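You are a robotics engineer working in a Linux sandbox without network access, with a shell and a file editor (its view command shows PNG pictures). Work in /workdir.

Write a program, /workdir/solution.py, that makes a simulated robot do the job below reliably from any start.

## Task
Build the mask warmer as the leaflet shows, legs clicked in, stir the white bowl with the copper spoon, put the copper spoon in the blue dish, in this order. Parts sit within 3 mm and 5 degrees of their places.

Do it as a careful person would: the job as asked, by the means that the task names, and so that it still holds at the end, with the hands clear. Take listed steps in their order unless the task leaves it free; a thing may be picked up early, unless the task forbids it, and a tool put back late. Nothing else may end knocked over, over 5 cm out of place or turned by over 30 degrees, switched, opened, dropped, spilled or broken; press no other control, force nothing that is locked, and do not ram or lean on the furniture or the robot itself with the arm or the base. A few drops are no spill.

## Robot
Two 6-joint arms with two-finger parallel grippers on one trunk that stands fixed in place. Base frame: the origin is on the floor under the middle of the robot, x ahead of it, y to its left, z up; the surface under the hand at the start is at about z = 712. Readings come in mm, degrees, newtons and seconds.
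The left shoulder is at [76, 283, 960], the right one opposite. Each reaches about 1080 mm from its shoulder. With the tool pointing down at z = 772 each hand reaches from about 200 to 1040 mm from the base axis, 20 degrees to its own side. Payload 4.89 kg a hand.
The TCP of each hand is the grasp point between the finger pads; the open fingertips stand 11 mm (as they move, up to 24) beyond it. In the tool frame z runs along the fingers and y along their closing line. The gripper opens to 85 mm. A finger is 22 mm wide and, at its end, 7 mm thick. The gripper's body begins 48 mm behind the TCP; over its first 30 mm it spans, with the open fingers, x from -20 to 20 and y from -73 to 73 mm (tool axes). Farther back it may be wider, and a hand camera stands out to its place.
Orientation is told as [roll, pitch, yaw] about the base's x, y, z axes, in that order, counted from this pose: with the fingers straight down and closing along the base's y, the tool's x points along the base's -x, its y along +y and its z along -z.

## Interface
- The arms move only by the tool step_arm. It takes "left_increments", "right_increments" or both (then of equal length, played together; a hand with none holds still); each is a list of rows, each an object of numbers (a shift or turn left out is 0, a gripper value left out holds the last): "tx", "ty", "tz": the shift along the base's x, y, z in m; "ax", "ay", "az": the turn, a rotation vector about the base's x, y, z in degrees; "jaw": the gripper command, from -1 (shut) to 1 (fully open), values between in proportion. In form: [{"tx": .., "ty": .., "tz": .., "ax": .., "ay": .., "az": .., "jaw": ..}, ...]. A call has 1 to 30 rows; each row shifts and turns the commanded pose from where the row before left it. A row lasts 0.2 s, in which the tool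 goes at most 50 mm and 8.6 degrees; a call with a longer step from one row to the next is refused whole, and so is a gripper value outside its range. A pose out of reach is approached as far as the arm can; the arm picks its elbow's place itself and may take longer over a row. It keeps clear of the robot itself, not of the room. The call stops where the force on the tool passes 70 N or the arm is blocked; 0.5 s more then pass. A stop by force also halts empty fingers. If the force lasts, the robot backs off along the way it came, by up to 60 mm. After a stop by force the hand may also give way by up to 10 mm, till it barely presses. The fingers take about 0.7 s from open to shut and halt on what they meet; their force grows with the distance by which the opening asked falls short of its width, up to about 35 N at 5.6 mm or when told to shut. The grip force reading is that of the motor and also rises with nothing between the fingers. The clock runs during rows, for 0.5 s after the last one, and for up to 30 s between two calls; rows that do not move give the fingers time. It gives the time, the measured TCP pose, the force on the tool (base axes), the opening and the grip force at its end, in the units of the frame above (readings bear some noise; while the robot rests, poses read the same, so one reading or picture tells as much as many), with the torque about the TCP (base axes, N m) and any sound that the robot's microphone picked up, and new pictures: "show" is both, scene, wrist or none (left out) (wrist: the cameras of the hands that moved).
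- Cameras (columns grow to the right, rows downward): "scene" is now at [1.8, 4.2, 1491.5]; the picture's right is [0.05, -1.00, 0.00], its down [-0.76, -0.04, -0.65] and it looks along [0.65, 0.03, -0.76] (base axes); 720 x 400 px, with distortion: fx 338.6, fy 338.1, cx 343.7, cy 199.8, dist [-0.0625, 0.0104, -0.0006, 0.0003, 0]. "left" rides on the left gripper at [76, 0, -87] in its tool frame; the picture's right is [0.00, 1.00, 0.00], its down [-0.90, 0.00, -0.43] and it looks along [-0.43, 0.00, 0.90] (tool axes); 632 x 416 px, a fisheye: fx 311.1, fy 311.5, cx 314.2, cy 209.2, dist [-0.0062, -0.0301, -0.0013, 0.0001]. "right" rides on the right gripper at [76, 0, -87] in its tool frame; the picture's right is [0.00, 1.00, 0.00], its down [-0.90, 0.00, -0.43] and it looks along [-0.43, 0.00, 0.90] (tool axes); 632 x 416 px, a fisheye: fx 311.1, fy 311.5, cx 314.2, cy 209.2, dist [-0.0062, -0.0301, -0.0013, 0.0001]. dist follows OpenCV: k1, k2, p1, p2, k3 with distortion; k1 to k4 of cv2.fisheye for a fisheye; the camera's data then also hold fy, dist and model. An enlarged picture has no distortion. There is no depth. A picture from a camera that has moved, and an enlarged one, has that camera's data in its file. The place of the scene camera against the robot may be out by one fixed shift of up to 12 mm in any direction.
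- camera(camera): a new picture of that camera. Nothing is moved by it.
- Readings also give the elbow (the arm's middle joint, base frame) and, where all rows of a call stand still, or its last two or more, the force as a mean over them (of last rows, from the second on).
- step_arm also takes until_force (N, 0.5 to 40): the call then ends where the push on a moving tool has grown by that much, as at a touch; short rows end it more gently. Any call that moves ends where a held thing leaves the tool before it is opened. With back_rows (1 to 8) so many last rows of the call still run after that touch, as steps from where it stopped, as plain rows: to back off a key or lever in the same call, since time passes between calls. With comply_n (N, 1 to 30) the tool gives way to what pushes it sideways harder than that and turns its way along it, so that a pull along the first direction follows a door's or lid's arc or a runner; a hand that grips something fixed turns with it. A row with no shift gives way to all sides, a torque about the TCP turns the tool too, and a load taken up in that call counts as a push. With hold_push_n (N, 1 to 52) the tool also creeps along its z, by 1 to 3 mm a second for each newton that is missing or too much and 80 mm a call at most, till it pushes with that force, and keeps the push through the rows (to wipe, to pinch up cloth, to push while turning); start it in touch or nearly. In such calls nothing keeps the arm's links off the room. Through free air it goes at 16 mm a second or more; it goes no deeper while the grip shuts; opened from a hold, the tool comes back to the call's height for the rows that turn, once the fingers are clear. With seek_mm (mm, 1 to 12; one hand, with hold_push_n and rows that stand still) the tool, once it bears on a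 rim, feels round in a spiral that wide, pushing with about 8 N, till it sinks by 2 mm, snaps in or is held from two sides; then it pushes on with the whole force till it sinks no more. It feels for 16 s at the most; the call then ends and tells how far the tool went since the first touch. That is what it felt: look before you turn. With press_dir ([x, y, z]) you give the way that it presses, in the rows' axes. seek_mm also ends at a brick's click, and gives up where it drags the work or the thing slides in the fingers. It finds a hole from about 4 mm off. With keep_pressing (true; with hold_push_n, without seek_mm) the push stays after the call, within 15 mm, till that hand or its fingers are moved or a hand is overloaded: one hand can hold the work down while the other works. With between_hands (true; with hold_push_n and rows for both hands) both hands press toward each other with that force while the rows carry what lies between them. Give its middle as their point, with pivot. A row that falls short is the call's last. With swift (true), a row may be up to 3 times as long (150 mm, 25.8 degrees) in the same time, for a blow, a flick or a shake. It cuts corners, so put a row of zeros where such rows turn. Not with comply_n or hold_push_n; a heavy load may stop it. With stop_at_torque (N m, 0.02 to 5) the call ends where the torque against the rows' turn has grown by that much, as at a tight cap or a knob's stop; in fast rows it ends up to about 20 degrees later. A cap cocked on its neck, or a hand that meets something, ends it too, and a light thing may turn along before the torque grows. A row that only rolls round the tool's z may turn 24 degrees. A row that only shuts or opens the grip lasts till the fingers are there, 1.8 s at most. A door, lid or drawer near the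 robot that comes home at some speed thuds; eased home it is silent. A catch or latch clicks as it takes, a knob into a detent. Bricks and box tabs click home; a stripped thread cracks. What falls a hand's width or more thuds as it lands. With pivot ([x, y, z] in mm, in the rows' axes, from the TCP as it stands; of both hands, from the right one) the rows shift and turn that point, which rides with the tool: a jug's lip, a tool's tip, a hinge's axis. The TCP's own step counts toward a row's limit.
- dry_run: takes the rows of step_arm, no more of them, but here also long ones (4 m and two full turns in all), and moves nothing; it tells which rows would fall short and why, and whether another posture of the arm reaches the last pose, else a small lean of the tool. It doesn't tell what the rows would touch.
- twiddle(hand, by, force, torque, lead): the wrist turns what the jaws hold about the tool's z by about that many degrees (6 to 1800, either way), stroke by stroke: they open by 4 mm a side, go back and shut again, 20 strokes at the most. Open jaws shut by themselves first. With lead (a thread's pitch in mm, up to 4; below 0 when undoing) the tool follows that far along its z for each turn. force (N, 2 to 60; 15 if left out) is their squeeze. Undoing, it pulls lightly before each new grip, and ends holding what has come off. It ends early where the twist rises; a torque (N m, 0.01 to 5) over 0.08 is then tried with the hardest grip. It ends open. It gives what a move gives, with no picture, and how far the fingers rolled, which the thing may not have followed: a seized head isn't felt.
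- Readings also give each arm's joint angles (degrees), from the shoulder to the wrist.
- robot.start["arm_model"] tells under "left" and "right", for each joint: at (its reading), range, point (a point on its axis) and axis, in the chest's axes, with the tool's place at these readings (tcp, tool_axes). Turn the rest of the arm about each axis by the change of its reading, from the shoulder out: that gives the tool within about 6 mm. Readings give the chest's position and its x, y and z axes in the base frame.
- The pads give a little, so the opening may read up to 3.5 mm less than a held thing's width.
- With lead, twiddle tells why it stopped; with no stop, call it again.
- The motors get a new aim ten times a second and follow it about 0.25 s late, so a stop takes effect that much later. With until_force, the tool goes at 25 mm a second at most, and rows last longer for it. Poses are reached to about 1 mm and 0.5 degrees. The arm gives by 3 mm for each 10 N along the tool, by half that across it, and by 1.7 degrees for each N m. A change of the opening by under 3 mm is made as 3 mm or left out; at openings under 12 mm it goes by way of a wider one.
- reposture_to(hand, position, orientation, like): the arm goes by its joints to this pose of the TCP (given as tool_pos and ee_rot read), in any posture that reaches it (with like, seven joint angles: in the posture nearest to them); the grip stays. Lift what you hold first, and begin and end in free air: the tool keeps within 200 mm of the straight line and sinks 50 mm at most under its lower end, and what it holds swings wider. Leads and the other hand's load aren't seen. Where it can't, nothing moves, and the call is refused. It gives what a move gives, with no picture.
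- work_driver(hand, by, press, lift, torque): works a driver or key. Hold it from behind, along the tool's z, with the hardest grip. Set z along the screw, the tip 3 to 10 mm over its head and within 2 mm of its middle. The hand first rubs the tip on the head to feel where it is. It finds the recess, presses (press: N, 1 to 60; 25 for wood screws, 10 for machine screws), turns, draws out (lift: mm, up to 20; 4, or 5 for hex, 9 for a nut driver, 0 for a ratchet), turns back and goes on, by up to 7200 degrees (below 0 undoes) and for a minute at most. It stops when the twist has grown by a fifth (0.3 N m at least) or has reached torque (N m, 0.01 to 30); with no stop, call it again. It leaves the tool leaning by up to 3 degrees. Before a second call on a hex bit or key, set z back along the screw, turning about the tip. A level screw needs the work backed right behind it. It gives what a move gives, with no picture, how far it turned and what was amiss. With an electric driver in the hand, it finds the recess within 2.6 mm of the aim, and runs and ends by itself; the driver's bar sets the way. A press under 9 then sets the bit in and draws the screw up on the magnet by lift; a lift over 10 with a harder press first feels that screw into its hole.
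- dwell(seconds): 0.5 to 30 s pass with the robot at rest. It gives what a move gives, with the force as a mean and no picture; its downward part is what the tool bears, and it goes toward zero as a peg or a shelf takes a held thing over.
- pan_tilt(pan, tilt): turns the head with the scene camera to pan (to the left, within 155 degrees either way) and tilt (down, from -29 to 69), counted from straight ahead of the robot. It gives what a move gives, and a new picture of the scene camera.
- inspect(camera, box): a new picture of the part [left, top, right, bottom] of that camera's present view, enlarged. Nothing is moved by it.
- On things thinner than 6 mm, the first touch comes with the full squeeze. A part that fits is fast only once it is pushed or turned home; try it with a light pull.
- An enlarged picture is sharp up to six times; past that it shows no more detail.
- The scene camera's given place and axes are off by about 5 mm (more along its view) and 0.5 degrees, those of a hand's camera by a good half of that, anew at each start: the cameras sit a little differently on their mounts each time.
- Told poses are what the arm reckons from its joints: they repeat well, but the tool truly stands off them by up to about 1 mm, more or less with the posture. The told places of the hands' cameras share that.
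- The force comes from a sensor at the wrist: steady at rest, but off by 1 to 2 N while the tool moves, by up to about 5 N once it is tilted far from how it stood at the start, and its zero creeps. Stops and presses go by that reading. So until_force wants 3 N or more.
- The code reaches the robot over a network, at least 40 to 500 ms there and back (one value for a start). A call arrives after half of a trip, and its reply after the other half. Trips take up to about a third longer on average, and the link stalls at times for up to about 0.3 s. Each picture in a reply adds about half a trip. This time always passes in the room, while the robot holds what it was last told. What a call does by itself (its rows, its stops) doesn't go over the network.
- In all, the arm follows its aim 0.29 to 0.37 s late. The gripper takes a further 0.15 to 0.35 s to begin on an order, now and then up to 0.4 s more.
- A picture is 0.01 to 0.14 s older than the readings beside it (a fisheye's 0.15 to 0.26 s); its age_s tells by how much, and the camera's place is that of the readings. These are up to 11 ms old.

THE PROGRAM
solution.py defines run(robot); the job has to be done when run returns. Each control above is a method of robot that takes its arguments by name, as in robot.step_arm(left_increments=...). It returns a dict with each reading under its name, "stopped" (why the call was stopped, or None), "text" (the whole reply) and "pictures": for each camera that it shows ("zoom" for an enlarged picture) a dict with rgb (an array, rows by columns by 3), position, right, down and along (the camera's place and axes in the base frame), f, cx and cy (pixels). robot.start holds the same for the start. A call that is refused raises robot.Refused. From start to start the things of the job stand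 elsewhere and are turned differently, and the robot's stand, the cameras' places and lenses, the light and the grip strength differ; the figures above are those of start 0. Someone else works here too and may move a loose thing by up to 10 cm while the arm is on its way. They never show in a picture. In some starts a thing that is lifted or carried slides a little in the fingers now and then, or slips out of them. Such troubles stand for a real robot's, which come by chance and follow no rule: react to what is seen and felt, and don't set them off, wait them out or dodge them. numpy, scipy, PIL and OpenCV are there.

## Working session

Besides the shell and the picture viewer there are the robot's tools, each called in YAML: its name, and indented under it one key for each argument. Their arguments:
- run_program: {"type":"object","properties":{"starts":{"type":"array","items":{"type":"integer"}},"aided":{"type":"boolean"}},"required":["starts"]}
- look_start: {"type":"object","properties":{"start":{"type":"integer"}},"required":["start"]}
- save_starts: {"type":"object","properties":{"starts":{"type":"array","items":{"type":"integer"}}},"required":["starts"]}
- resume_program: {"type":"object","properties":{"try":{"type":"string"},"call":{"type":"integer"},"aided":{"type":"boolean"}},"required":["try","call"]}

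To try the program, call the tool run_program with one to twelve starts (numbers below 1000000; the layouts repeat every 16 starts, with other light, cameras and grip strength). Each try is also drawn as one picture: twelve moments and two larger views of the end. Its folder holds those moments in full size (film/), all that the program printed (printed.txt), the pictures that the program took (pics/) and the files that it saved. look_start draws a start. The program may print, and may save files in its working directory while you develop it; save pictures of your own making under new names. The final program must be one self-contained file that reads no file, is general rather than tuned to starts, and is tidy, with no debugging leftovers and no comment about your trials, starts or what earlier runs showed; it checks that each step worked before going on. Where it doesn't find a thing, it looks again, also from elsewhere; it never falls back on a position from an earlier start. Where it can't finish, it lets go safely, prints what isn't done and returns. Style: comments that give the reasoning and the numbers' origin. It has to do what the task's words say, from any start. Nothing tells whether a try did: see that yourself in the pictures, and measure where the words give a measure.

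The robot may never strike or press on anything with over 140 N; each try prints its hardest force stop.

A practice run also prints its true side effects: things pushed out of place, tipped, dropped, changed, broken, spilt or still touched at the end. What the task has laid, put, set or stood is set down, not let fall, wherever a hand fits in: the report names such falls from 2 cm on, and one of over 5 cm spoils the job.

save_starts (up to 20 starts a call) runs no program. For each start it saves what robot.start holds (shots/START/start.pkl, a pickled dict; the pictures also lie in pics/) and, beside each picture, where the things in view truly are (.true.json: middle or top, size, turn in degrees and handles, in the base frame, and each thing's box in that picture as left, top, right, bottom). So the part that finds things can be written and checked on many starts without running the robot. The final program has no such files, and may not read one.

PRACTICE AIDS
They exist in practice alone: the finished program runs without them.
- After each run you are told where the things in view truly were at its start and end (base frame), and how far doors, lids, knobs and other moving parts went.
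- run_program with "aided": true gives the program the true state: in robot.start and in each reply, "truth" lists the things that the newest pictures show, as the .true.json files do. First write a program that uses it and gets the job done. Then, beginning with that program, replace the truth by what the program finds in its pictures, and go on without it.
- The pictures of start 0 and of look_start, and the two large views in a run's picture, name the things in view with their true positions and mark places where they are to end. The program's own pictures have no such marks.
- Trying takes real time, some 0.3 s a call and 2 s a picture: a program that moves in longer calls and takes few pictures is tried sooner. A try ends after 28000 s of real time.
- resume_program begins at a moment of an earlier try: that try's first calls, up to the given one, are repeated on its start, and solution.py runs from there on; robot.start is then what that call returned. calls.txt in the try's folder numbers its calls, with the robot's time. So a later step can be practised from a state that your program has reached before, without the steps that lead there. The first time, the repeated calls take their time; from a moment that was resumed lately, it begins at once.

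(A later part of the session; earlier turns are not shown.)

```bash
cd /workdir/dev; cat p5_world.py
```

```text
# ------------------------------------------------------------------ what stands where

# Beside the robot and high up, where the arms hide nothing of the table from the head.
PARK = {"left": (450, 540, 1150), "right": (330, -620, 1150)}
# From this far, the fingertips stay over the top of the leaflet, which stands 270 mm high.
OVER_ALL = 440


class Thing:
    """A thing's pose is kept relative to what carries it (another thing, the arm, or None for the
    table), so that it goes along when that moves. One that is doubtful may lie any way."""

    def __init__(self, shape, T, support=None):
        self.shape, self.doubtful = shape, False
        self.put(T, support)

    def put(self, T, support):
        self.support, self.local = support, inv(support.pose) @ T if support else T

    @property
    def pose(self):
        return self.support.pose @ self.local if self.support else self.local

    @property
    def middle(self):
        return self.shape.middle(self.pose)

    @property
    def points(self):
        return apply(self.pose, self.shape.points)

    @property
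    def top(self):
        return self.points[:, 2].max()

    def seen_at(self, T):
        """Takes over a pose from a picture: of the turns that look alike, the nearest to the old one."""
        turned = heading((inv(self.pose) @ T)[:, 0])
        alike = turned - wrap(turned, self.shape.period) if self.shape.period else turned
        self.put(T @ flat(0, 0, 0, -alike), self.support)


class Cell:
    """The arm, the cameras and all that is known about the things on the table."""

    def __init__(self, robot):
        self.robot, self.arm = robot, Arm(robot, "left")
        self.things, self.table, self.ground = [], TABLE, []
        self.lens = View(robot.start["pictures"]["left"])
        self.mount = inv(self.arm.pose) @ self.lens.camera
        self.mount_error, self.calibrated = np.zeros(6), False

    @property
    def load(self):
        return next((t for t in self.things if t.support is self.arm), None)

    @property
    def standing(self):
        """The freedom of a thing that stands, in the pictures of the hand's camera."""
        return SLIDES if self.calibrated else FLOATS

    def solids(self, but=()):
        return [(t.pose, t.shape.solids) for t in self.things if t not in but and (t.support or not t.doubtful)]

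    # -------------------------------------------------------------- moving

    def bulk(self, gap):
        """Points that outline the hand and its load, in the tool frame."""
        load = [apply(self.load.local, self.load.shape.points)] if self.load else []
        return np.vstack([hand_points(gap), *load])

    def covered(self, points, height, but, planned=()):
        """Whether one of the points is inside a thing, or has one within that height over it.
        planned: poses and solids of things that are yet to come."""
        return any(solid.crossed(apply(inv(P), points), np.tile(height * P[2, :3] + 1e-7, (len(points), 1))).any()
                   for P, solids in [*self.solids(but), *planned] for solid in solids)

    def clear(self, T, gap, but, planned=()):
        """Whether the hand can come straight down to T. Its fingertips may touch what is under them."""
        points = apply(raised(T, 5), hand_points(gap))
        return points[:, 2].min() > self.table and not self.covered(points, 200, but, planned)

    def safe_height(self, T):
        """The height of the TCP at which the hand and its load, near T, pass 18 mm over each thing
        that they come within 25 mm of. The table's other odds and ends are not known; they get 35 mm."""
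        points = apply(T, self.bulk(self.arm.gap)[::5])
        floor = np.full(len(points), self.table + 35)
        for thing in self.things:
            if thing is not self.load:
                spread = norm(thing.points[:, :2] - thing.middle[:2], axis=1).max()
                near = norm(points[:, :2] - thing.middle[:2], axis=1) < spread + 25
                floor[near] = np.maximum(floor[near], thing.top)
        return T[2, 3] + (floor + 18 - points[:, 2]).max()

    def travel(self, goal):
        """Goes up, across and down to goal, no higher than it takes to clear the things on the way."""
        step = 40 if not self.load else 22 if self.load.shape is BOWL else 32
        start = self.arm.pose
        height = max(max(T[2, 3], self.safe_height(T)) for T in [start, *route(start, goal, 25)])
        stops = [start, *(raised(T, height - T[2, 3]) for T in (start, goal)), goal]
        self.arm.follow([drawn_in(T) for a, b in itertools.pairwise(stops) for T in route(a, b, step)])

    # -------------------------------------------------------------- seeing

    def aimed(self, picture=None, hand=None):
        """A view of the hand's camera, put right by the mount's error. Without a picture it only
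        tells what would be seen."""
        hand = self.arm.pose if hand is None else hand
        view = View(picture or self.lens.picture, [(hand, hand_solids(self.arm.gap))])
        told = view.camera if picture else hand @ self.mount
        view.camera = nudged(told, (self.mount_error.reshape(2, 3) @ hand[:3, :3].T).ravel())
        return view

    def look(self, point, radius):
        """A picture of all within radius of a point: enlarged, unless that needs the whole view."""
        view = self.aimed()
        size = np.array(view.picture["rgb"].shape[1::-1])
        half = max(55, int(radius / view.pixel(point)))
        if half > 140:
            return self.aimed(self.robot.camera(camera="left")["pictures"]["left"])
        x, y = np.clip(view.project(point), half, size - half).astype(int).tolist()
        reply = self.robot.inspect(camera="left", box=[x - half, y - half, x + half, y + half])
        return self.aimed(reply["pictures"]["zoom"])

    def overview(self):
        """The table from the head, with the arm out of the way, in four enlarged quarters."""
        self.travel(pose(PARK["left"], DOWN))
        whole = View(self.robot.start["pictures"]["scene"])
        pixels = whole.project([(x, y, self.table) for x in (270, 700, 1150) for y in (-520, 0, 560)])
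        size = whole.picture["rgb"].shape[1::-1]
        xs, ys = np.linspace(np.clip(pixels.min(0), 0, size), np.clip(pixels.max(0), 0, size), 3).T.astype(int)
        boxes = [[int(v) for v in (xs[i], ys[j], xs[i + 1], ys[j + 1])] for i in (0, 1) for j in (0, 1)]
        return View(stitched([self.robot.inspect(camera="scene", box=b)["pictures"]["zoom"] for b in boxes]))

    def guesses(self, overview, shape):
        """Where the overview suggests that a thing stands, the likeliest place first."""
        found = search(overview, shape, np.array([700, 0, self.table]), 480, 2.5 if shape.period else 2, 6)
        # The head's camera may be a centimetre off, so the match is judged with the height left free.
        merits = [score * agreement([overview], shape, wide_fit([overview], shape, T, FLOATS, (), 0.3, 0.75))[0]
                  * (not self.covered([shape.middle(T)], 0, ())) for score, T in found]
        return [found[i][1] for i in np.argsort(merits)[::-1]]

    def viewpoint(self, point, distance, roll=0):
        """A pose of the hand that shows the point from that distance, leaning no more than the
        reach asks for. With a load the point is looked at beside it, and only the spoon may lean."""
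        azimuth = posture(pose(point, DOWN))[0]
        if self.load and self.load.shape is not SPOON:
            sight = (-0.1, -np.clip(self.load.local[1, 3] / 130, -0.4, 0.4), 0.92)
            level = turn(heading(self.load.pose[:, 0]) * UP) @ self.load.local[:3, :3].T
            options = [turn(yaw * UP) @ level for yaw in sorted(range(-180, 180, 20), key=abs)]
        else:
            sight = (-0.25, 0.25, 0.93) if self.load else (-0.37, 0, 0.93)
            options = [turn(turn(azimuth * UP) @ (0, -lean, 0)) @ tool(azimuth + roll) for lean in range(0, 50, 5)]
        for R in options:
            T = pose(point - R @ (distance * np.array(sight) + self.mount[:3, 3]), R)
            T = raised(T, max(0, self.safe_height(T) - T[2, 3]))
            if within_reach(T):
                return T
        raise Trouble("it is out of reach")

    def visit(self, point, radius, distance, roll=0):
        self.travel(self.viewpoint(point, distance, roll))
        return self.look(point, radius)

    def recognise(self, views, thing, T, freedom, stride=0.3, enough=0.8):
        """The thing's pose near T, or None if the pictures don't bear it out."""
        others = self.solids(but=[thing])
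        T = wide_fit(views, thing.shape, T, freedom, others, stride, enough)
        share, count = agreement(views, thing.shape, T, others)
        return T if count >= 25 and share > thing.shape.least else None

    def merit(self, views, thing, T):
        """How well the pictures show a thing at T: 0 where another thing is, and 0 for the wrong
        colour, unless nearly all edges agree. (Colours are told against the table, so they are
        less sure on other ground.) What is mostly hidden counts less."""
        shape, others = thing.shape, self.solids(but=[thing])
        share, count = agreement(views, shape, T, others)
        merit = share * count / (count + 25)
        coloured = merit > 0.75 or max(colour_share(view, shape, T, others) for view in views) > 0.12
        # The spoon is too thin to have solids, and its handle looks much like a leg that lies.
        handle = shape is LEG and any((abs(apply(inv(t.pose), shape.middle(T))[:2]) < (90, 9)).all()
                                      for t in self.things if t.shape is SPOON)
        return merit if coloured and not handle and not self.covered([shape.middle(T)], 0, [thing]) else 0

    def confirm(self, thing, view=None):
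        """Checks from here that a thing is about where it was, and notes its exact place."""
        T = self.recognise([view or self.look(thing.middle, thing.shape.size + 20)], thing, thing.pose, SLIDES)
        if T is not None:
            thing.seen_at(T)
        return T is not None

    def spot(self, thing):
        """Looks for a thing that stands within 35 mm of where it is expected."""
        shape, place = thing.shape, thing.pose[:3, 3]
        view = self.visit(thing.middle, shape.radius + 50, OVER_ALL)
        for _, guess in search(view, shape, place, 35, 1.4, 2):
            T = self.recognise([view], thing, guess, self.standing)
            if T is not None and self.merit([view], thing, T):
                thing.seen_at(raised(T, place[2] - T[2, 3]))
                return True
        return False

    def stations(self, thing):
        """Where to look for a lost thing, how far around, and with what roll of the hand: at its
        last place, then as far as it may have rolled or been moved, then where the head suggests."""
        yield from ((thing.middle[:2], reach, roll) for reach, roll in ((60, 0), (200, 0), (200, 80), (200, -80)))
        if not self.load:
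            overview = self.overview()
            for outline, _, _ in landings(thing.shape):
                yield from ((T[:2, 3], 200, 0) for T in self.guesses(overview, outline)[:2])

    def suspects(self, view, thing, point, reach):
        """Poses near a point of the table in which the picture may show the thing: each with the
        freedom that it has, and a handicap. A pose that is free to tilt always fits a bit better, and
        things come to rest on the table more often than on each other."""
        shape, others = thing.shape, self.solids(but=[thing])
        for outline, rests, levels in landings(shape):
            for level in levels:
                guesses = search(view, outline, np.array([*point, self.table + level]), reach, 1.2 + reach / 250)
                for T in (guess @ rest for _, guess in guesses for rest in rests):
                    ways = [(self.standing, 0), (tumbles(shape, T), 0.12)]
                    for freedom, handicap in ways if shape in LANDINGS else ways[:1]:
                        yield fit([view], shape, T, freedom, others), freedom, handicap + 0.04 * bool(level)

    def seek(self, thing):
        """Finds a thing whichever way it lies. What one picture suggests has to hold from another
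        side before the hand goes near. Two near pictures then tell its height and its tilt."""
        shape, tried = thing.shape, []

        def ranked(views, suspects):
            merits = [(self.merit(views, thing, s[0]) - s[2], s) for s in suspects if s[0] is not None]
            print('   ranked', shape.name, len(views), [(round(float(m),2), _p(s[0])) for m,s in sorted(merits,key=lambda m:-m[0])[:3]]) #DBG
            return [suspect for merit, suspect in sorted(merits, key=lambda m: -m[0]) if merit > 0.3]

        def borne_out(views, suspects):
            return ranked(views, [(self.recognise(views, thing, s[0], s[1]), *s[1:]) for s in suspects])

        for point, reach, roll in self.stations(thing):
            view = self.visit(np.array([*point, self.table]), reach + shape.size, OVER_ALL, roll)
            suspects = ranked([view], [s for s in self.suspects(view, thing, point, reach)
                                       if all(norm(shape.middle(s[0]) - place) > 15 for place in tried)])
            if not suspects:
                continue
            tried.append(shape.middle(suspects[0][0]))
            suspects = [s for s in suspects if norm(shape.middle(s[0]) - tried[-1]) < 50][:8]
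            rolls = roll - np.copysign(80, roll), roll
            if not borne_out([self.visit(tried[-1], shape.size + 25, OVER_ALL, rolls[0])], suspects):
                continue
            views = [self.visit(tried[-1], shape.size + 25, 240, roll) for roll in rolls[not self.calibrated:]]
            for T, _, _ in borne_out(views, suspects):
                if shape not in LANDINGS:
                    return thing.seen_at(raised(T, self.table - T[2, 3]))
                return thing.put(foot_first(views, T) if shape is LEG and tilt(T) > 50 else T, None)
        raise Trouble(f"the {shape.name} was not found")

    def locate(self, thing):
        """What stands on another thing has moved with it, so that is looked for first, if it can be seen."""
        if not self.load:
            self.arm.open(85)
        if thing.support and thing.shape not in BROAD:
            self.locate(thing.support)
            found = self.confirm(thing) or self.spot(thing)
        else:
            found = not thing.doubtful and self.spot(thing)
        if not found:
            self.seek(thing)
        thing.doubtful = tilt(thing.pose) > 20
        self.ground.append(thing.points[:, :2])

    def calibrate(self, base):
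        """The hand's camera sits up to 7 mm off its told place, mostly along its view. Seen with the
        hand turned three ways, the base is in one place only for the right error of the mount."""
        self.mount_error = np.zeros(6)
        shots = []
        for roll in (-90, 0, 90):
            view = self.visit(apply(base.pose, (0, 0, BASE.height)), 120, 260, roll)
            T = search(view, BASE, base.pose[:3, 3], 30, 1.5, 1)[0][1]
            T = self.recognise([view], base, T, np.diag([10, 10, 6, 0.4, 0.4, 3]))
            if T is None:
                raise Trouble("the base was not where it had been")
            base.seen_at(T)
            shots.append((view.picture, self.arm.pose, edge_matches(view, BASE, base.pose, 1)))
            base.seen_at(flat(*T[:2, 3], self.table, heading(T[:, 0])))

        def residuals(x):
            self.mount_error = x[:6] * (2, 2, 5, 0.3, 0.3, 0.3)
            T = nudged(base.pose, x[6:] @ SLIDES)
            return np.concatenate([x, *(misses(self.aimed(p, hand), T, m) / 8 for p, hand, m in shots)])

        x = least_squares(residuals, np.zeros(9), loss="soft_l1").x
        if np.percentile(8 * abs(residuals(x)), 80) > 2:
            raise Trouble("the base moved while it was measured")
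        base.seen_at(nudged(base.pose, x[6:] @ SLIDES))
        self.calibrated = True

    def feel_table(self, base):
        """One view can't tell a height from the camera's error along its view, so the shut
        fingertips touch the top of the base, between its recess and its edge."""
        spot = apply(base.pose, (50, 0, BASE.height))
        goal = pose(spot + fingertip(0) * UP, tool(posture(pose(spot, DOWN))[0]))
        self.arm.open(0)
        self.travel(raised(goal, 20))
        if not self.arm.creep(raised(goal, -15), 2, 4):
            raise Trouble("the base was not felt")
        step = self.arm.pose[2, 3] - goal[2, 3]
        self.table += step
        for thing in self.things:
            if not thing.support:
                thing.put(raised(thing.pose, step), None)
        self.arm.move(raised(self.arm.pose, 30))
        self.arm.open(85)
```

```bash
cd /workdir/dev; cat p1_geom.py p4_arm.py dbg.py
```

```text
import functools
import itertools

import cv2
import numpy as np
from scipy.ndimage import median_filter
from scipy.optimize import least_squares
from scipy.spatial import Delaunay, KDTree
from scipy.spatial.transform import Rotation


# ------------------------------------------------------------------ poses
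# A pose is a 4x4 matrix, in mm, in the base frame unless it is said otherwise.

TABLE = 712.0
UP = np.array([0.0, 0.0, 1.0])
inv = np.linalg.inv
norm = np.linalg.norm


def turn(vector):
    """Rotation matrix of a rotation vector in degrees."""
    return Rotation.from_rotvec(np.asarray(vector, float), degrees=True).as_matrix()


def turn_vector(R):
    return Rotation.from_matrix(R[:3, :3]).as_rotvec(degrees=True)


def pose(place=(0, 0, 0), R=np.eye(3)):
    T = np.eye(4)
    T[:3, :3], T[:3, 3] = R, place
    return T


def flat(x, y, z, yaw=0.0):
    return pose((x, y, z), turn(yaw * UP))


def raised(T, height):
    return pose(height * UP) @ T


def nudged(T, d):
    """T shifted by d[:3] and turned about its own origin by d[3:] (degrees)."""
    return pose(T[:3, 3] + d[:3], turn(d[3:]) @ T[:3, :3])


def about(T, point, axis):
    """The nudge that turns T about an axis through a point."""
    return np.concatenate([np.cross(np.radians(axis), T[:3, 3] - point), axis])


def apply(T, points):
    return np.asarray(points, float) @ T[:3, :3].T + T[:3, 3]


def heading(vector):
    return np.degrees(np.arctan2(vector[1], vector[0]))


def tilt(T):
    """Angle between a part's own up and the vertical."""
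    return np.degrees(np.arccos(np.clip(T[2, 2], -1, 1)))


def apart(A, B):
    """Level distance between two poses."""
    return norm(A[:2, 3] - B[:2, 3])


def wrap(angle, period=360):
    return (angle + period / 2) % period - period / 2



# ------------------------------------------------------------------ the arm

DOWN = np.diag([-1.0, 1.0, -1.0])
# From arm_model: where the left arm's first two axes cross.
SHOULDER = np.array([60.0, 420.0, 960.0])


class Trouble(Exception):
    """A step did not go as it should."""


def tool(yaw, lean=(0, 0)):
    """The tool's axes: leant about its own level x and y, and then turned about the vertical."""
    return turn(yaw * UP) @ turn((*lean, 0)) @ DOWN


def posture(T):
    """For the left tool at T: the arm's direction, the span from its shoulder to its wrist, and
    the last joint's angle. The lengths are those of arm_model."""
    wrist = T[:3, 3] - 242 * T[:3, 2] - SHOULDER
    azimuth = np.arctan2(wrist[1], wrist[0]) + np.arcsin(min(1, 134 / norm(wrist[:2])))
    side = np.array([-np.sin(azimuth), np.cos(azimuth), 0])
    link = np.cross(T[:3, 2], side)
    link /= norm(link)
    roll = heading((-link @ T[:3, 0], -link @ T[:3, 1]))
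    return np.degrees(azimuth), norm(wrist + 134 * side - 100 * link), roll


def within_reach(T, margin=22):
    """The arm is straight at 817 mm and its last joint ends at 175 degrees; both get a margin."""
    _, span, roll = posture(T)
    return span < 817 - margin and abs(roll) < 169


def drawn_in(T):
    """T, shifted toward the shoulder if the arm would have to be all but straight for it."""
    azimuth, span, _ = posture(T)
    return pose(turn(azimuth * UP) @ (min(0, 1.1 * (807 - span)), 0, 0)) @ T


def route(start, goal, step):
    """Poses from start to goal that begin and end gently, no more than step mm and 7 degrees apart.
    Yaw and lean change apart from each other, so a level load stays level, and the yaw goes the
    way round that the last joint can follow."""
    ends = []
    for T in (start, goal):
        _, _, z, w = Rotation.from_matrix(T[:3, :3] @ DOWN).as_quat()
        azimuth, _, roll = posture(T)
        yaw = azimuth + roll + wrap(2 * heading((w, z)) - azimuth - roll)
        ends.append(np.array([*T[:3, 3], yaw, *turn_vector(turn(-yaw * UP) @ T[:3, :3] @ DOWN)[:2]]))
    change = ends[1] - ends[0]
    count = int(1.5 * max(norm(change[:3]) / step, norm(change[3:]) / 7)) + 1
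    shares = np.arange(1, count + 1) / count
    return [pose(p[:3], tool(p[3], p[4:])) for p in ends[0] + np.outer(shares ** 2 * (3 - 2 * shares), change)]


class Arm:
    def __init__(self, robot, side):
        self.robot, self.side, self.reply = robot, side, robot.start

    @property
    def pose(self):
        R = Rotation.from_euler("xyz", self.reply[f"{self.side}_ee_rot"], degrees=True).as_matrix()
        return pose(self.reply[f"{self.side}_tool_pos"], R @ DOWN)

    @property
    def gap(self):
        return self.reply[f"{self.side}_grip_width"]

    def play(self, rows, **options):
        """Plays the rows and tells why they were stopped, if they were."""
        for first in range(0, len(rows), 30):
            self.reply = self.robot.step_arm(**{f"{self.side}_increments": rows[first:first + 30]}, **options)
            if self.reply["stopped"]:
                break
        return self.reply["stopped"]

    def rows(self, poses):
        """Rows are counted from the measured pose, which also makes up for sag and backlash."""
        steps = [(*(b[:3, 3] - a[:3, 3]) / 1000, *turn_vector(b[:3, :3] @ a[:3, :3].T))
                 for a, b in itertools.pairwise([self.pose, *poses])]
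        return [dict(zip(("tx", "ty", "tz", "ax", "ay", "az"), map(float, step))) for step in steps]

    def follow(self, poses):
        """Goes through free air. The still rows let the arm come to rest for a picture."""
        for _ in range(2):
            stopped = self.play(self.rows(poses) + [{}, {}])
            if stopped:
                raise Trouble(stopped)
            if norm(self.pose[:3, 3] - poses[-1][:3, 3]) < 3:
                return
            poses = route(self.pose, poses[-1], 15)
        raise Trouble("the arm fell short of its aim")

    def move(self, goal, step=40):
        self.follow(route(self.pose, goal, step))

    def creep(self, goal, step, force):
        """Goes straight to goal at step mm a row, and tells whether a touch ended that early."""
        change = goal[:3, 3] - self.pose[:3, 3]
        count = int(norm(change) / step) + 1
        poses = [pose(self.pose[:3, 3] + change * (k + 1) / count, self.pose[:3, :3]) for k in range(count)]
        stopped = self.play(self.rows(poses) + [{}], until_force=force)
        if stopped and "left the tool" in stopped:
            raise Trouble(stopped)
        return bool(stopped)

    def push(self, force, **options):
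        """Pushes straight down, and tells whether something was heard to snap in."""
        self.play([{}] * 6, hold_push_n=force, press_dir=[0, 0, -1], **options)
        return "heard: snap" in self.reply["text"]

    def ease_off(self):
        """Takes back a push, which leaves the aim about half a millimetre too deep for each newton."""
        for _ in range(3):
            force = self.reply[f"{self.side}_ft_force"][2]
            if force > 2.5:
                self.play([{"tz": force * 0.48 / 2000}] * 2 + [{}, {}])

    def open(self, gap):
        """Sets the fingers gap mm apart; 0 shuts them with their whole force."""
        self.play([{"jaw": gap / 42.5 - 1}, {}])


# ===== development only
import time, os, pickle, traceback
_J=[None]; _n=[0]; _log=[]
def _t(): return f"[{_J[0].robot._t:.0f}s c{_J[0].robot._c}]"
def _p(T): return f"({T[0,3]:.1f},{T[1,3]:.1f},{T[2,3]:.1f} y{heading(T[:,0]):.1f} t{tilt(T):.1f})"
def _draw(v,sh,T,others):
    im=np.uint8(v.picture['rgb'])[...,::-1].copy()
    m=edge_matches(v,sh,T,1.0,others)
    if len(m[0]):
        px=v.project(apply(T,m[0])); ok=m[3]&(abs(((px-m[1])*m[2]).sum(1))<max(1.2,.5/v.pixel(T[:3,3])))
        for p,k in zip(px,ok): cv2.circle(im,tuple(np.int32(p*4)),4,(0,255,0) if k else (255,0,255),-1,cv2.LINE_AA,2)
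    return im
_rec=Cell.recognise
def _recognise(self,views,thing,T,freedom,*a,**k):
    import sys
    who=sys._getframe(1).f_code.co_name; view=views[-1]
    r=_rec(self,views,thing,T,freedom,*a,**k); others=self.solids(but=[thing])
    F=r if r is not None else fit(views,thing.shape,T,freedom,others)
    sh,c=agreement(views,thing.shape,F,others); _n[0]+=1
    print(_t(),f"#{_n[0]} {who} {thing.shape.name} {'ok' if r is not None else 'NO'} {_p(F)} d={(F[:3,3]-T[:3,3]).round(1)} r={turn_vector(F@inv(T)).round(1)} ag={sh:.2f}/{c} col={colour_share(view,thing.shape,F,others):.2f}")
    cv2.imwrite(f"ov{_n[0]:03d}.jpg",_draw(view,thing.shape,F,others))
    if len(views)>1: cv2.imwrite(f"ov{_n[0]:03d}far.jpg",_draw(views[0],thing.shape,F,others))
    pickle.dump(dict(picture=dict(view.picture,rgb=cv2.imencode('.jpg',np.uint8(view.picture['rgb']),[1,97])[1]),camera=view.camera,hand=self.arm.pose,gap=self.arm.gap,name=thing.shape.name,T=T,F=F,freedom=np.array(freedom,float),things=[(t.shape.name,t.pose) for t in self.things if t is not thing]),open(f"rec{_n[0]:03d}.pkl",'wb'))
    return r
Cell.recognise=_recognise
_init=Trouble.__init__
def _tinit(self,*a): _init(self,*a); print(_t(),'TROUBLE',str(a[0])[:330])
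Trouble.__init__=_tinit
def _wrap(cls,name,after):
    f=getattr(cls,name)
    def g(self,*a,**k):
        r=f(self,*a,**k); print(_t(),name,after(self,r,*a)); return r
    setattr(cls,name,g)
_wrap(Cell,'calibrate',lambda s,r,*a:(s.mount_error.round(2),_p(a[0].pose)))
_wrap(Cell,'feel_table',lambda s,r,*a:round(s.table,2))
def _before(cls,name,say):
    f=getattr(cls,name)
    def g(self,*a,**k):
        print(_t(),name,say(self,*a)); return f(self,*a,**k)
    setattr(cls,name,g)
_before(Job,'pick',lambda s,th,g:(th.shape.name,_p(th.pose),np.round(posture(th.pose@g)),(s.hold.rest@g)[:3,2:].T.round(2).tolist(),'camx',round((s.hold.rest@g)[0,0],1)))
_before(Job,'bring',lambda s,se,lo:np.round(posture(se.place(lo)@inv(s.load.local))))
_before(Job,'lay_down',lambda s,T,su:_p(T))
_before(Job,'make_room',lambda s,th,*a:th.shape.name)
_wrap(Job,'survey',lambda s,r:[(t.shape.name,t.pose[:2,3].round().tolist()) for t in s.things[:8]])
_wrap(Cell,'seek',lambda s,r,th:(th.shape.name,_p(th.pose)))
_wrap(Job,'line_up',lambda s,r,pl,*a:(s.load.pose[:3,3]-pl[:3,3]).round(2))
_wrap(Arm,'creep',lambda s,r,g,*a:(r,(s.pose[:3,3]-g[:3,3]).round(1),s.reply['left_ft_force'],_p(_J[0].load.pose) if _J[0].load else ''))
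_wrap(Arm,'ease_off',lambda s,r:(s.reply['left_tool_pos'],s.reply['left_ft_force']))
class _Robot:
    def __init__(s,r): s._r=r; s._t=0; s._c=0; s.start=r.start; s.Refused=r.Refused
    def __getattr__(s,n):
        f=getattr(s._r,n)
        def g(**k):
            r=f(**k); s._c+=1; s._t=r.get('time_s',s._t)
            if n=='step_arm':
                ex=[l[:260] for l in r['text'].split('\n') if not l.startswith(('left','right','time_s','chest','head pan','truth')) and 'the force on the tool changed' not in l and l.strip()]
                rows=k.get('left_increments',[{}])
                if ex or 'hold_push_n' in k or rows[0].get('jaw')==-1: print(_t(),'   ',r['left_tool_pos'],'w',r['left_grip_width'],'g',r['left_grip_force'],'F',r['left_ft_force'],ex)
            return r
        return g
_jinit=Job.__init__
def _ji(self,robot): _J[0]=self; _jinit(self,robot)
Job.__init__=_ji
_run=run
def run(robot):
    import sys,io,contextlib
    np.set_printoptions(suppress=True,precision=1,linewidth=200)
    t0=time.process_time(); out=io.StringIO()
    with contextlib.redirect_stdout(out):
        try: _run(_Robot(robot))
        except Exception: print(traceback.format_exc()[-900:])
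    open('log.txt','w').write(out.getvalue())
    L=out.getvalue().strip().split('\n')
    print('cpu',round(time.process_time()-t0),[l.replace('TROUBLE ','')[:75] for l in L if 'TROUBLE' in l][:7],'|',L[-1][:100])
```

```bash
cd /workdir/dev; cat p2_shapes.py p3_vision.py
```

```text
# ------------------------------------------------------------------ shapes
# The parts are found by their edges, which hold up under any light. Each shape has its
# origin in the middle of its underside. The sizes were measured in enlarged pictures.

def line(*corners, step=3.0):
    """Points along a chain of corners, each with its direction."""
    rows = []
    for a, b in itertools.pairwise(np.array(corners, float)):
        count = max(1, round(norm(b - a) / step))
        share = (np.arange(count)[:, None] + 0.5) / count
        rows.append(np.hstack([a + share * (b - a), np.tile((b - a) / norm(b - a), (count, 1))]))
    return np.vstack(rows)


def circle(radius, z, x=0.0, y=0.0):
    a = np.linspace(0, 2 * np.pi, int(np.clip(3 * radius, 20, 90)), endpoint=False)
    c, s = np.cos(a), np.sin(a)
    return np.column_stack([x + radius * c, y + radius * s, z + 0 * a, -s, c, 0 * a])


def oblong(x, y, z, corner=0.0):
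    """A rectangle of these half sizes with rounded corners."""
    angles = np.radians(np.linspace(0, 90, 5 if corner else 1))
    ring = [(sx * (x - corner) + corner * np.cos(a + k * np.pi / 2),
             sy * (y - corner) + corner * np.sin(a + k * np.pi / 2), z)
            for k, (sx, sy) in enumerate([(1, 1), (-1, 1), (-1, -1), (1, -1)]) for a in angles]
    return line(*ring, ring[0])


class Box:
    def __init__(self, low, high):
        self.low, self.high = np.minimum(low, high), np.maximum(low, high)

    def crossed(self, start, way):
        a, b = (self.low - start) / way, (self.high - start) / way
        enter, leave = np.minimum(a, b).max(1), np.maximum(a, b).min(1)
        return np.maximum(enter, 0) < np.minimum(leave, 1)

    def points(self):
        """Points on its faces, closer together than a leg is thick."""
        ticks = [np.linspace(a, b, int((b - a) / 9) + 2) for a, b in zip(self.low, self.high)]
        grid = np.stack(np.meshgrid(*ticks), -1).reshape(-1, 3)
        return grid[((grid == self.low) | (grid == self.high)).any(1)]


class Tube:
    """An upright tube, solid if its inner radius is 0."""

    def __init__(self, inner, outer, low, high):
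        self.inner, self.outer, self.low, self.high = inner, outer, low, high

    def crossed(self, start, way):
        ends = np.clip((np.array([[self.low], [self.high]]) - start[:, 2]) / way[:, 2], 0, 1)
        first, last = ends.min(0), ends.max(0)
        nearest = -(start[:, :2] * way[:, :2]).sum(1) / (way[:, :2] ** 2).sum(1)
        radii = [norm(start[:, :2] + t[:, None] * way[:, :2], axis=1)
                 for t in (first, last, np.clip(nearest, first, last))]
        return (first < last) & (radii[2] < self.outer) & (np.maximum(*radii[:2]) >= self.inner)

    def points(self):
        return np.vstack([circle(self.outer, z)[:, :3] for z in (self.low, self.high)])


class Shape:
    """edges: points with directions. solids: what hides edges. walls: round walls, whose outline
    depends on the viewpoint, as (radius, z) below and above. period: the turn after which it
    looks the same (0 if round). colour: a test that should hold at the points of patch, and not
    at those of halo. least: the share of its edges that shows under any light."""

    def __init__(self, name, edges, solids=(), walls=(), period=0, colour=None, patch=None, halo=(), least=0.6):
        self.name, self.edges = name, np.vstack(edges)
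        self.solids, self.walls, self.period, self.least = solids, walls, period, least
        self.colour, self.patch, self.halo = colour, patch, np.reshape(halo, (-1, 3))
        self.radius = norm(self.edges[:, :2], axis=1).max()
        self.points = np.vstack([self.edges[::3, :3], *(solid.points() for solid in solids)])
        self.height = self.points[:, 2].max()
        self.size = norm(self.points - self.height / 2 * UP, axis=1).max()

    def middle(self, T):
        return apply(T, self.height / 2 * UP)

    def outline(self, T, eye):
        """The edges as seen from the point eye, in the shape's own frame."""
        eye = apply(inv(T), eye)
        rows = [self.edges]
        for (r0, z0), (r1, z1) in self.walls:
            slope = (r1 - r0) / (z1 - z0)
            reach = (r0 + slope * (eye[2] - z0)) / max(norm(eye[:2]), 1e-6)
            if abs(reach) < 1:
                for side in (-1, 1):
                    a = np.arctan2(eye[1], eye[0]) + side * np.arccos(reach)
                    out = np.array([np.cos(a), np.sin(a), 0])
                    rows.append(line(r0 * out + z0 * UP, r1 * out + z1 * UP, step=2.0))
        return np.vstack(rows)


class Bowl(Shape):
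    def outline(self, T, eye):
        """Its oil stays level. White on white shows no edge, so its lip counts only where the
        ground lies behind it, and the shoulder inside its lip only where the oil does."""
        eye = apply(inv(T), eye)
        lip, shoulder, oil, foot = circle(61.4, 63.2), circle(52.8, 56.3), circle(48.8, OIL), circle(50.3, 2.3)
        oil[:, 2] -= oil[:, :2] @ T[2, :2]

        def before(ring, other):
            share = (other[0, 2] - eye[2]) / (ring[0, 2] - eye[2])
            return norm(eye[:2] + share * (ring[:, :2] - eye[:2]), axis=1) < other[0, 0]

        return np.vstack([lip[~before(lip, foot)], shoulder[before(shoulder, circle(48, OIL))], oil, foot])


def disc(inner, outer, z):
    return np.vstack([circle(r, z)[::3, :3] for r in np.linspace(inner, outer, 3)])


def stripes(a, b, *sides):
    """Points from a to b, set off along y by each of the sides."""
    return np.vstack([line(a, b)[:, :3] + (0, side, 0) for side in sides])


# Colours are told against the table around the thing, which takes the light's own colour out:
# how much lighter, redder (red over green) and yellower (green over blue), in logarithms.
def glass_red(light, red, yellow):
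    return (light < -0.2) & (red > 0.26)


def wax(light, red, yellow):
    return (light > 0.02) & (red < 0.09) & (yellow - red > 0.08)


def golden(light, red, yellow):
    return yellow > 0.3


def blue(light, red, yellow):
    return (light > -0.3) & (red + yellow < -0.3)


def slate(light, red, yellow):
    return (light < -0.1) & (red + yellow < -0.15)


def walnut(light, red, yellow):
    return (light < -0.2) & (red > 0)


def copper(light, red, yellow):
    return red > 0.11


SOCKETS = [(x, y) for x in (-52, 52) for y in (-52, 52)]
SLOTS = [(x, 0) for x in (-75, -25, 25, 75)]
BASE = Shape("base", [oblong(75, 75, 20), circle(25, 20)] + [circle(4.5, 20, *s) for s in SOCKETS],
             [Box((-74, -74, 0), (74, 74, 19.5))], period=90,
             colour=slate, patch=disc(35, 65, 20))
BLOCK = Shape("leg block", [oblong(100, 25, 20)], [Box((-99, -24, 0), (99, 24, 19.5))], period=180,
              colour=walnut, patch=oblong(92, 18, 20)[::2, :3], least=0.5)
CUP = Shape("cup", [circle(24, 30), circle(21, 30), circle(24, 0)], [Tube(21.5, 23.5, 0, 29.5)],
            [((24, 0), (24, 30))], colour=glass_red, patch=disc(17, 22, 30))
CANDLE = Shape("candle", [circle(18.9, 39.3), circle(18.9, 1)], [Tube(0, 18.4, 0, 39)],
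               [((19, 1), (19, 39))], colour=wax, patch=disc(5, 14, 40))
LEG = Shape("leg", [circle(7, 11), circle(7, 76.8), circle(3, 77.5), circle(1.2, 89.5)[::2]],
            [Tube(0, 3.5, 0, 11), Tube(0, 6.7, 11, 76.8), Tube(0, 2.7, 77, 85.8)],
            [((7, 11), (7, 76.8)), ((3, 77), (3, 85.8)), ((3, 85.8), (1.2, 89.5))], colour=golden, least=0.65,
            patch=stripes((0, 0, 15), (0, 0, 73), -3, 3), halo=stripes((0, 0, 15), (0, 0, 73), -14, 14))
PLATE = Shape("plate", [oblong(70, 70, 5), circle(20, 5), circle(55.5, 18.5), circle(53.5, 16)]
              + [circle(4, 5, *s) for s in SOCKETS],
              [Box((-69, -69, 0), (69, 69, 4.5)), Tube(54.5, 57.5, 5, 17.5)], period=90)
OIL = 23.3
BOWL = Bowl("bowl", [circle(61.4, 63.2), circle(48.8, OIL), circle(50.3, 0)],
            [Tube(0, 49.5, 1, 20), Tube(51, 53, 20, 40), Tube(53.2, 56, 40, 56), Tube(57, 60.5, 59.5, 62)],
            colour=golden, patch=disc(30, 44, OIL), least=0.55)
DISH = Shape("dish", [oblong(106, 36, 12, 20)], [Box((-100, -30, 0), (100, 30, 3))], period=180,
             colour=blue, patch=oblong(80, 15, 5)[::2, :3])
# One side of the spoon, from the end of its handle to the tip of its bowl: x, half width, z.
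SPOON_SIDE = np.array([
    (-87.5, 0, 2.3), (-86, 3, 2.3), (-83, 5.7, 2.3), (-78, 6.3, 2.8), (-64, 5.9, 5.4), (-44, 4.9, 9), (-24, 3.7, 12.6),
    (-4, 2.8, 15.5), (16, 2.3, 15.5), (26, 2.3, 11.3), (35, 2.8, 8.4), (37.4, 8, 8.8), (43.5, 13.3, 9), (52.4, 16.2, 9),
    (62, 16.5, 9), (73, 14, 8.6), (82, 8.8, 8.5), (86, 4, 8.5), (87.5, 0, 8.3)])
SPOON = Shape("spoon", [line(*SPOON_SIDE), line(*SPOON_SIDE * (1, -1, 1))], period=360, colour=copper,
              patch=np.vstack([stripes((-75, 0, 4), (0, 0, 15), 0), disc(4, 11, 6) + (60, 0, 0)]),
              halo=np.vstack([stripes((-75, 0, 4), (20, 0, 10), -15, 15), stripes((45, 0, 8), (75, 0, 8), -26, 26)]))

# These two hide what they stand on, and they sag in the fingers, which can take them only by a side.
BROAD = (PLATE, BOWL)
# A leg that has fallen lies on its side, and the spoon may lie face down, on its neck and its tip.
ON_ITS_SIDE = pose((-44, 0, 7), turn((0, 90, 0)))
FACE_DOWN = pose((0, 0, 17.5), turn((0, 6.5, 0)) @ turn((180, 0, 0)))
LYING_LEG = Shape("lying leg", [oblong(33, 7, 7)], period=180, colour=golden,
                  patch=apply(ON_ITS_SIDE, LEG.patch), halo=stripes((-27, 0, 7), (27, 0, 7), -14, 14))
# Dropped in the bowl, it lies from the far wall over the near lip, at about 30 degrees.
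PROPPED = pose((0, 0, 40), turn((0, 30, 0)))
PROPPED_SPOON = Shape("propped spoon", [line(*apply(PROPPED, SPOON_SIDE * (1, side, 1))) for side in (-1, 1)],
                      period=360, colour=copper, patch=apply(PROPPED, SPOON.patch))
# Where a part may come to rest: the outline to search for, the part's poses in that outline's
# frame, and heights over the table. The base and the block are 20 mm high, their holes end at
# 9 mm, and what lies on the legs is at about 95 mm.
LANDINGS = {CUP: [(CUP, [pose()], (0, 15))], CANDLE: [(CANDLE, [pose()], (0, 20))],
            LEG: [(LYING_LEG, [ON_ITS_SIDE], (0, 10, 20)), (LEG, [pose()], (9,))],
            PLATE: [(PLATE, [pose()], (0, 95))], BOWL: [(BOWL, [pose()], (0, 95))],
            SPOON: [(SPOON, [pose(), FACE_DOWN], (0, 20)), (PROPPED_SPOON, [PROPPED, PROPPED @ FACE_DOWN], (95,))]}
# The room that the finished warmer takes up over its base, with 5 mm to spare.
WARMER = [Box((-75, -75, 0), (75, 75, 96)), Tube(0, 66, 0, 160)]


def landings(shape):
    return LANDINGS.get(shape, [(shape, [pose()], (0,))])


def fingertip(gap):
    """How far the fingertips stand beyond the TCP: the linkage swings them on an arc."""
    return np.interp(gap, [0, 14, 25, 37, 48, 60, 85], [23.9, 24.4, 24.0, 22.8, 21.2, 18.8, 11.1])


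def hand_solids(gap):
    """The gripper in the tool frame, a little oversize, for masking it in its camera's pictures."""
    tip, half = fingertip(gap), gap / 2
    solids = [Box((-40, -48, -260), (40, 48, -62))]
    for s in (-1, 1):
        solids += [Box((-13, s * (half - 0.7), tip - 40), (13, s * (half + 10), tip + 2)),
                   Box((-11, s * half, tip - 40), (11, s * (half + 17), tip - 5)),
                   Box((-21, s * (half - 1), tip - 60), (21, s * (half + 24), tip - 38)),
                   Box((-21, s * 5, -85), (21, s * (67 + gap / 9), tip - 56))]
    return solids


@functools.cache
def hand_points(gap):
    """Points all over the gripper and the housing of its camera, in the tool frame."""
    return np.vstack([box.points() for box in [*hand_solids(gap), Box((45, -24, -125), (102, 24, -70))]])

# ------------------------------------------------------------------ pictures

class View:
    """A picture with its camera. blockers: (pose, solids) of what rides with that camera."""

    def __init__(self, picture, blockers=()):
        self.picture, self.blockers = picture, list(blockers)
        axes = np.column_stack([picture[k] for k in ("right", "down", "along")])
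        self.camera = pose(picture["position"], axes)

    def logs(self):
        """In logarithms an edge is as strong in shade as in the sun; the 20 keeps the grain down."""
        return np.log(cv2.GaussianBlur(np.float32(self.picture["rgb"]), (0, 0), 0.8) + 20)

    def project(self, points):
        c = self.picture
        x, y, z = np.moveaxis(apply(inv(self.camera), points), -1, 0)
        if c.get("model") == "fisheye":
            r = np.hypot(x, y) + 1e-9
            a = np.arctan2(r, z)
            scale = np.where(a < 1.05, a * np.polyval([*c["dist"][::-1], 1], a * a), 9) / r
        else:
            scale = 1 / np.maximum(z, 1e-3)
            if c.get("model") == "radial":
                # Only for aiming enlargements, so the tiny tangential terms are left out.
                scale = scale * np.polyval([c["dist"][1], c["dist"][0], 1], (x * x + y * y) * scale ** 2)
        return np.stack([c["f"] * x * scale + c["cx"], c.get("fy", c["f"]) * y * scale + c["cy"]], -1)

    def inside(self, pixels, border=3):
        return ((pixels >= border) & (pixels < np.array(self.picture["rgb"].shape[1::-1]) - border)).all(-1)

    def sees(self, points, blockers=()):
        """Which points are in the picture and not behind one of the solids."""
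        eye = self.camera[:3, 3]
        seen = self.inside(self.project(points))
        starts = points + 0.8 * (eye - points) / norm(eye - points, axis=1, keepdims=True)
        for T, solids in [*self.blockers, *blockers]:
            start = apply(inv(T), starts)
            way = apply(inv(T), eye) - start + 1e-7
            for solid in solids:
                seen &= ~solid.crossed(start, way)
        return seen

    def pixel(self, point):
        """The size of a pixel at that point, in mm."""
        return norm(point - self.camera[:3, 3]) / self.picture["f"]

    def tints(self):
        """Each pixel's lightness, redness and yellowness against the median of the 30 cm around it."""
        cell = max(4.0, 20 * self.picture["f"] / (self.camera[2, 3] - TABLE))
        coarse = cv2.resize(self.logs, None, fx=1 / cell, fy=1 / cell, interpolation=cv2.INTER_AREA)
        around = cv2.resize(median_filter(coarse, (15, 15, 1)), self.logs.shape[1::-1])
        return (self.logs - around) @ np.float32([[1 / 3, 1, 0], [1 / 3, -1, 1], [1 / 3, 0, -1]])

    def tinted(self, colour, points):
        """Which of these points (rows by columns of them) pass that colour test."""
        pixels = self.project(points)
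        return colour(*np.moveaxis(sample(self.tints, pixels), -1, 0)) & self.inside(pixels)


def stitched(tiles):
    """One picture from enlargements that share their camera's place and axes."""
    f = tiles[0]["f"]
    corners = np.vstack([(np.array([(0, 0), t["rgb"].shape[1::-1]]) - (t["cx"], t["cy"])) * f / t["f"]
                         for t in tiles])
    (left, top), (width, height) = corners.min(0), np.ptp(corners, axis=0).astype(int)
    rgb = np.zeros((height, width, 3), np.uint8)
    for t in tiles:
        k = f / t["f"]
        shift = np.array([[k, 0, -left - k * t["cx"]], [0, k, -top - k * t["cy"]]])
        cv2.warpAffine(np.uint8(t["rgb"]), shift, (width, height), rgb, borderMode=cv2.BORDER_TRANSPARENT)
    return dict(tiles[0], rgb=rgb, fy=f, cx=-left, cy=-top)


def sample(image, pixels):
    return cv2.remap(image, np.clip(pixels, -9, 9999).astype(np.float32), None, cv2.INTER_LINEAR,
                     borderMode=cv2.BORDER_REPLICATE)


def edge_matches(view, shape, T, window, others=()):
    """For each visible edge point of the shape at T, the picture's edge within window mm of it.
    Gives the points (shape frame), the edges' pixels, their normals, and whether one was found."""
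    rows = shape.outline(T, view.camera[:3, 3])
    rows = rows[view.sees(apply(T, rows[:, :3]), [(T, shape.solids), *others])]
    if not len(rows):
        return np.zeros((0, 3)), np.zeros((0, 2)), np.zeros((0, 2)), np.zeros(0, bool)
    pixels = view.project(apply(T, rows[:, :3]))
    along = view.project(apply(T, rows[:, :3] + 0.1 * rows[:, 3:])) - pixels
    along /= norm(along, axis=1, keepdims=True) + 1e-12
    normal = along[:, ::-1] * (1, -1)
    span = max(2.0, window / view.pixel(T[:3, 3]))
    offsets = np.arange(-np.ceil(span) - 2, np.ceil(span) + 2.1, 0.5)
    across = pixels[:, None] + offsets[:, None] * normal[:, None]
    profile = np.mean([sample(view.logs, across + k * along[:, None]) for k in (-1.5, 0, 1.5)], 0)
    slope = norm(profile[:, 2:] - profile[:, :-2], axis=2)
    before, here, after, offsets = slope[:, :-2], slope[:, 1:-1], slope[:, 2:], offsets[2:-2]
    # The table's grain and soft shadows stay under 0.02 a pixel. Of several edges a strong,
    # near one is taken.
    peak = (here >= before) & (here > after) & (here > 0.02) & (abs(offsets) <= span)
    merit = peak * np.sqrt(here) * np.exp(-(offsets / span) ** 2)
    index = np.arange(len(rows)), merit.argmax(1)
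    curve = np.minimum(before[index] - 2 * here[index] + after[index], -1e-9)
    offset = offsets[index[1]] + np.clip(0.25 * (before[index] - after[index]) / curve, -0.5, 0.5)
    found = merit.max(1) > 0
    # Where the picture is burnt out, a missing edge tells nothing.
    keep = found | (profile[:, profile.shape[1] // 2].max(1) < np.log(252 + 20))
    return rows[keep, :3], (pixels + offset[:, None] * normal)[keep], normal[keep], found[keep]


def misses(view, T, matches):
    """How far, in pixels, the shape at T lies from the edges that were matched."""
    points, edges, normal, found = matches
    return ((view.project(apply(T, points[found])) - edges[found]) * normal[found]).sum(1)


def agreement(views, shape, T, others=()):
    """The share of the shape's visible edge points that lie on an edge, and their number."""
    close = count = 0
    for view in views:
        matches = edge_matches(view, shape, T, 1.0, others)
        close += np.sum(abs(misses(view, T, matches)) < max(1.2, 0.5 / view.pixel(T[:3, 3])))
        count += len(matches[0])
    return close / max(1, count), count


def fit(views, shape, T, freedom, others=(), windows=(4, 2, 1, 1)):
    """Draws the shape from T onto the edges in one or more views. freedom holds the ways in which
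    it may move, one a row, each as long as such a move is likely to be."""
    freedom = np.array(freedom, float)
    x, unit = np.zeros(len(freedom)), np.eye(len(freedom))
    for window in windows:
        matched = [(view, edge_matches(view, shape, nudged(T, x @ freedom), window, others),
                    max(0.6, window / 4 / view.pixel(T[:3, 3]))) for view in views]
        for _ in range(3):
            miss, *moved = [np.concatenate([misses(view, P, matches) / scale for view, matches, scale in matched])
                            for P in (nudged(T, (x + d) @ freedom) for d in (0, *0.01 * unit))]
            slopes = (moved - miss) / 0.01
            # Stray edges count less. Neighbours err alike, so all together count as 20 readings.
            weights = 20 / max(20, len(miss)) / (1 + miss ** 2)
            x -= np.linalg.solve(slopes * weights @ slopes.T + unit, slopes * weights @ miss + x)
    return nudged(T, x @ freedom)


def wide_fit(views, shape, T, freedom, others=(), stride=1.0, enough=1.0):
    """fit draws the shape over no more than some 3 mm, so it is begun anew at strides to either side
    along each freedom, till enough of the edges agree or that makes no clear difference any more."""
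    T = fit(views, shape, T, freedom, others)
    share = agreement(views, shape, T, others)[0]
    while share < enough:
        tries = [fit(views, shape, nudged(T, k * stride * np.array(way)), freedom, others)
                 for way in freedom for k in (-3, -2, -1, 0, 1, 2, 3)]
        shares = [agreement(views, shape, other, others)[0] for other in tries]
        if max(shares) < share + 0.04:
            break
        T, share = tries[np.argmax(shares)], max(shares)
    return T


# Freedoms: a thing that stands slides and turns. A camera that is off along its view also shows
# it too high or too low, and one that has fallen may be tilted as well.
SLIDES = np.diag([6, 6, 0, 0, 0, 5])[[0, 1, 5]]
FLOATS = np.vstack([SLIDES, (0, 0, 7, 0, 0, 0)])


def tumbles(shape, T):
    return [*np.diag([5] * 6)[:3], *(about(T, shape.middle(T), 6 * axis) for axis in np.eye(3))]


def colour_share(view, shape, T, others=()):
    if shape.colour is None:
        return 1.0
    shares = []
    for points in (apply(T, shape.patch), apply(T, shape.halo)):
        points = points[view.sees(points, others)]
        shares.append(view.tinted(shape.colour, points[None]).mean() if len(points) else 0.0)
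    return shares[0] - shares[1]


def foot_first(views, T):
    """A lying leg's pose the right way round: its foot is brass, and the pin on its top is steel."""
    foot, pin = (np.mean([sample(view.tints, view.project(apply(T, [[(0, 0, z) for z in heights]])))[..., 2]
                          for view in views]) for heights in (range(2, 6), range(82, 86)))
    print('   ends', round(foot,2), round(pin,2)) #DBG
    return T if foot > pin else T @ pose((0, 0, 88), turn((180, 0, 0)))


def search(view, shape, centre, reach, cell, count=4):
    """The likeliest poses of a shape that stands at the height of centre, within reach of it.
    The picture is redrawn as a plan at each height where the shape has edges, and the edges of
    the plan are matched against the shape's, at every place and turn."""
    rim = int(norm(shape.halo[:, :2], axis=1).max(initial=shape.radius) / cell) + 2
    ticks = np.arange(-int(reach / cell) - rim, int(reach / cell) + rim + 1) * cell
    grid = np.stack([*np.meshgrid(ticks, ticks), np.zeros((len(ticks),) * 2)], -1) + centre
    rows = shape.edges[(shape.edges[:, 2] > 1.5)]
    levels = np.round(rows[:, 2] / 4)
    smooth = cv2.GaussianBlur(view.logs, (0, 0), max(0.3, 0.35 * cell / view.pixel(centre)))
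    plans = {}
    for level in np.unique(levels):
        pixels = view.project(grid + rows[levels == level, 2].mean() * UP)
        dy, dx = np.gradient(sample(smooth, pixels), axis=(0, 1))
        # Directions as doubled angles, so that light-to-dark and dark-to-light count alike;
        # the strength levels off, so that a faint whole outline beats a bright piece of one.
        weight = view.inside(pixels) / ((dx * dx + dy * dy).sum(2) + 0.04 ** 2)
        plans[level] = [cv2.GaussianBlur(np.float32(weight * part.sum(2)), (0, 0), 0.8)
                        for part in (dx * dx - dy * dy, 2 * dx * dy)]
    if shape.colour:
        tinted = np.float32(view.tinted(shape.colour, grid + shape.patch[:, 2].mean() * UP))

    def match(plan, points, values):
        stamp = np.zeros((2 * rim + 1,) * 2, np.float32)
        cells = np.round(points[:, :2] / cell).astype(int) + rim
        np.add.at(stamp, (cells[:, 1], cells[:, 0]), values)
        return cv2.matchTemplate(plan, stamp, cv2.TM_CCORR)

    yaws = np.arange(0, shape.period or 1, np.degrees(2 * cell / shape.radius) if shape.period else 1)
    best, best_yaw = -np.inf, 0.0
    for yaw in yaws:
        R = turn(yaw * UP)
        doubled = 2 * (np.arctan2(rows[:, 4], rows[:, 3]) + np.radians(yaw + 90))
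        score = sum(match(plan, rows[levels == level, :3] @ R.T, wave(doubled[levels == level]) / len(rows))
                    for level, pair in plans.items() for plan, wave in zip(pair, (np.cos, np.sin)))
        if shape.colour:
            inner, outer = (match(tinted, p @ R.T, 1 / max(1, len(p))) for p in (shape.patch, shape.halo))
            score = score * (0.3 + 0.7 * np.maximum(inner - outer, 0))
        best, best_yaw = np.maximum(score, best), np.where(score > best, yaw, best_yaw)
    places = grid[rim:-rim, rim:-rim]
    found = []
    for _ in range(count):
        index = np.unravel_index(best.argmax(), best.shape)
        found.append((float(best[index]), flat(*places[index], best_yaw[index])))
        best[norm(places - places[index], axis=2) < 0.4 * shape.radius] = -np.inf
    return found
```

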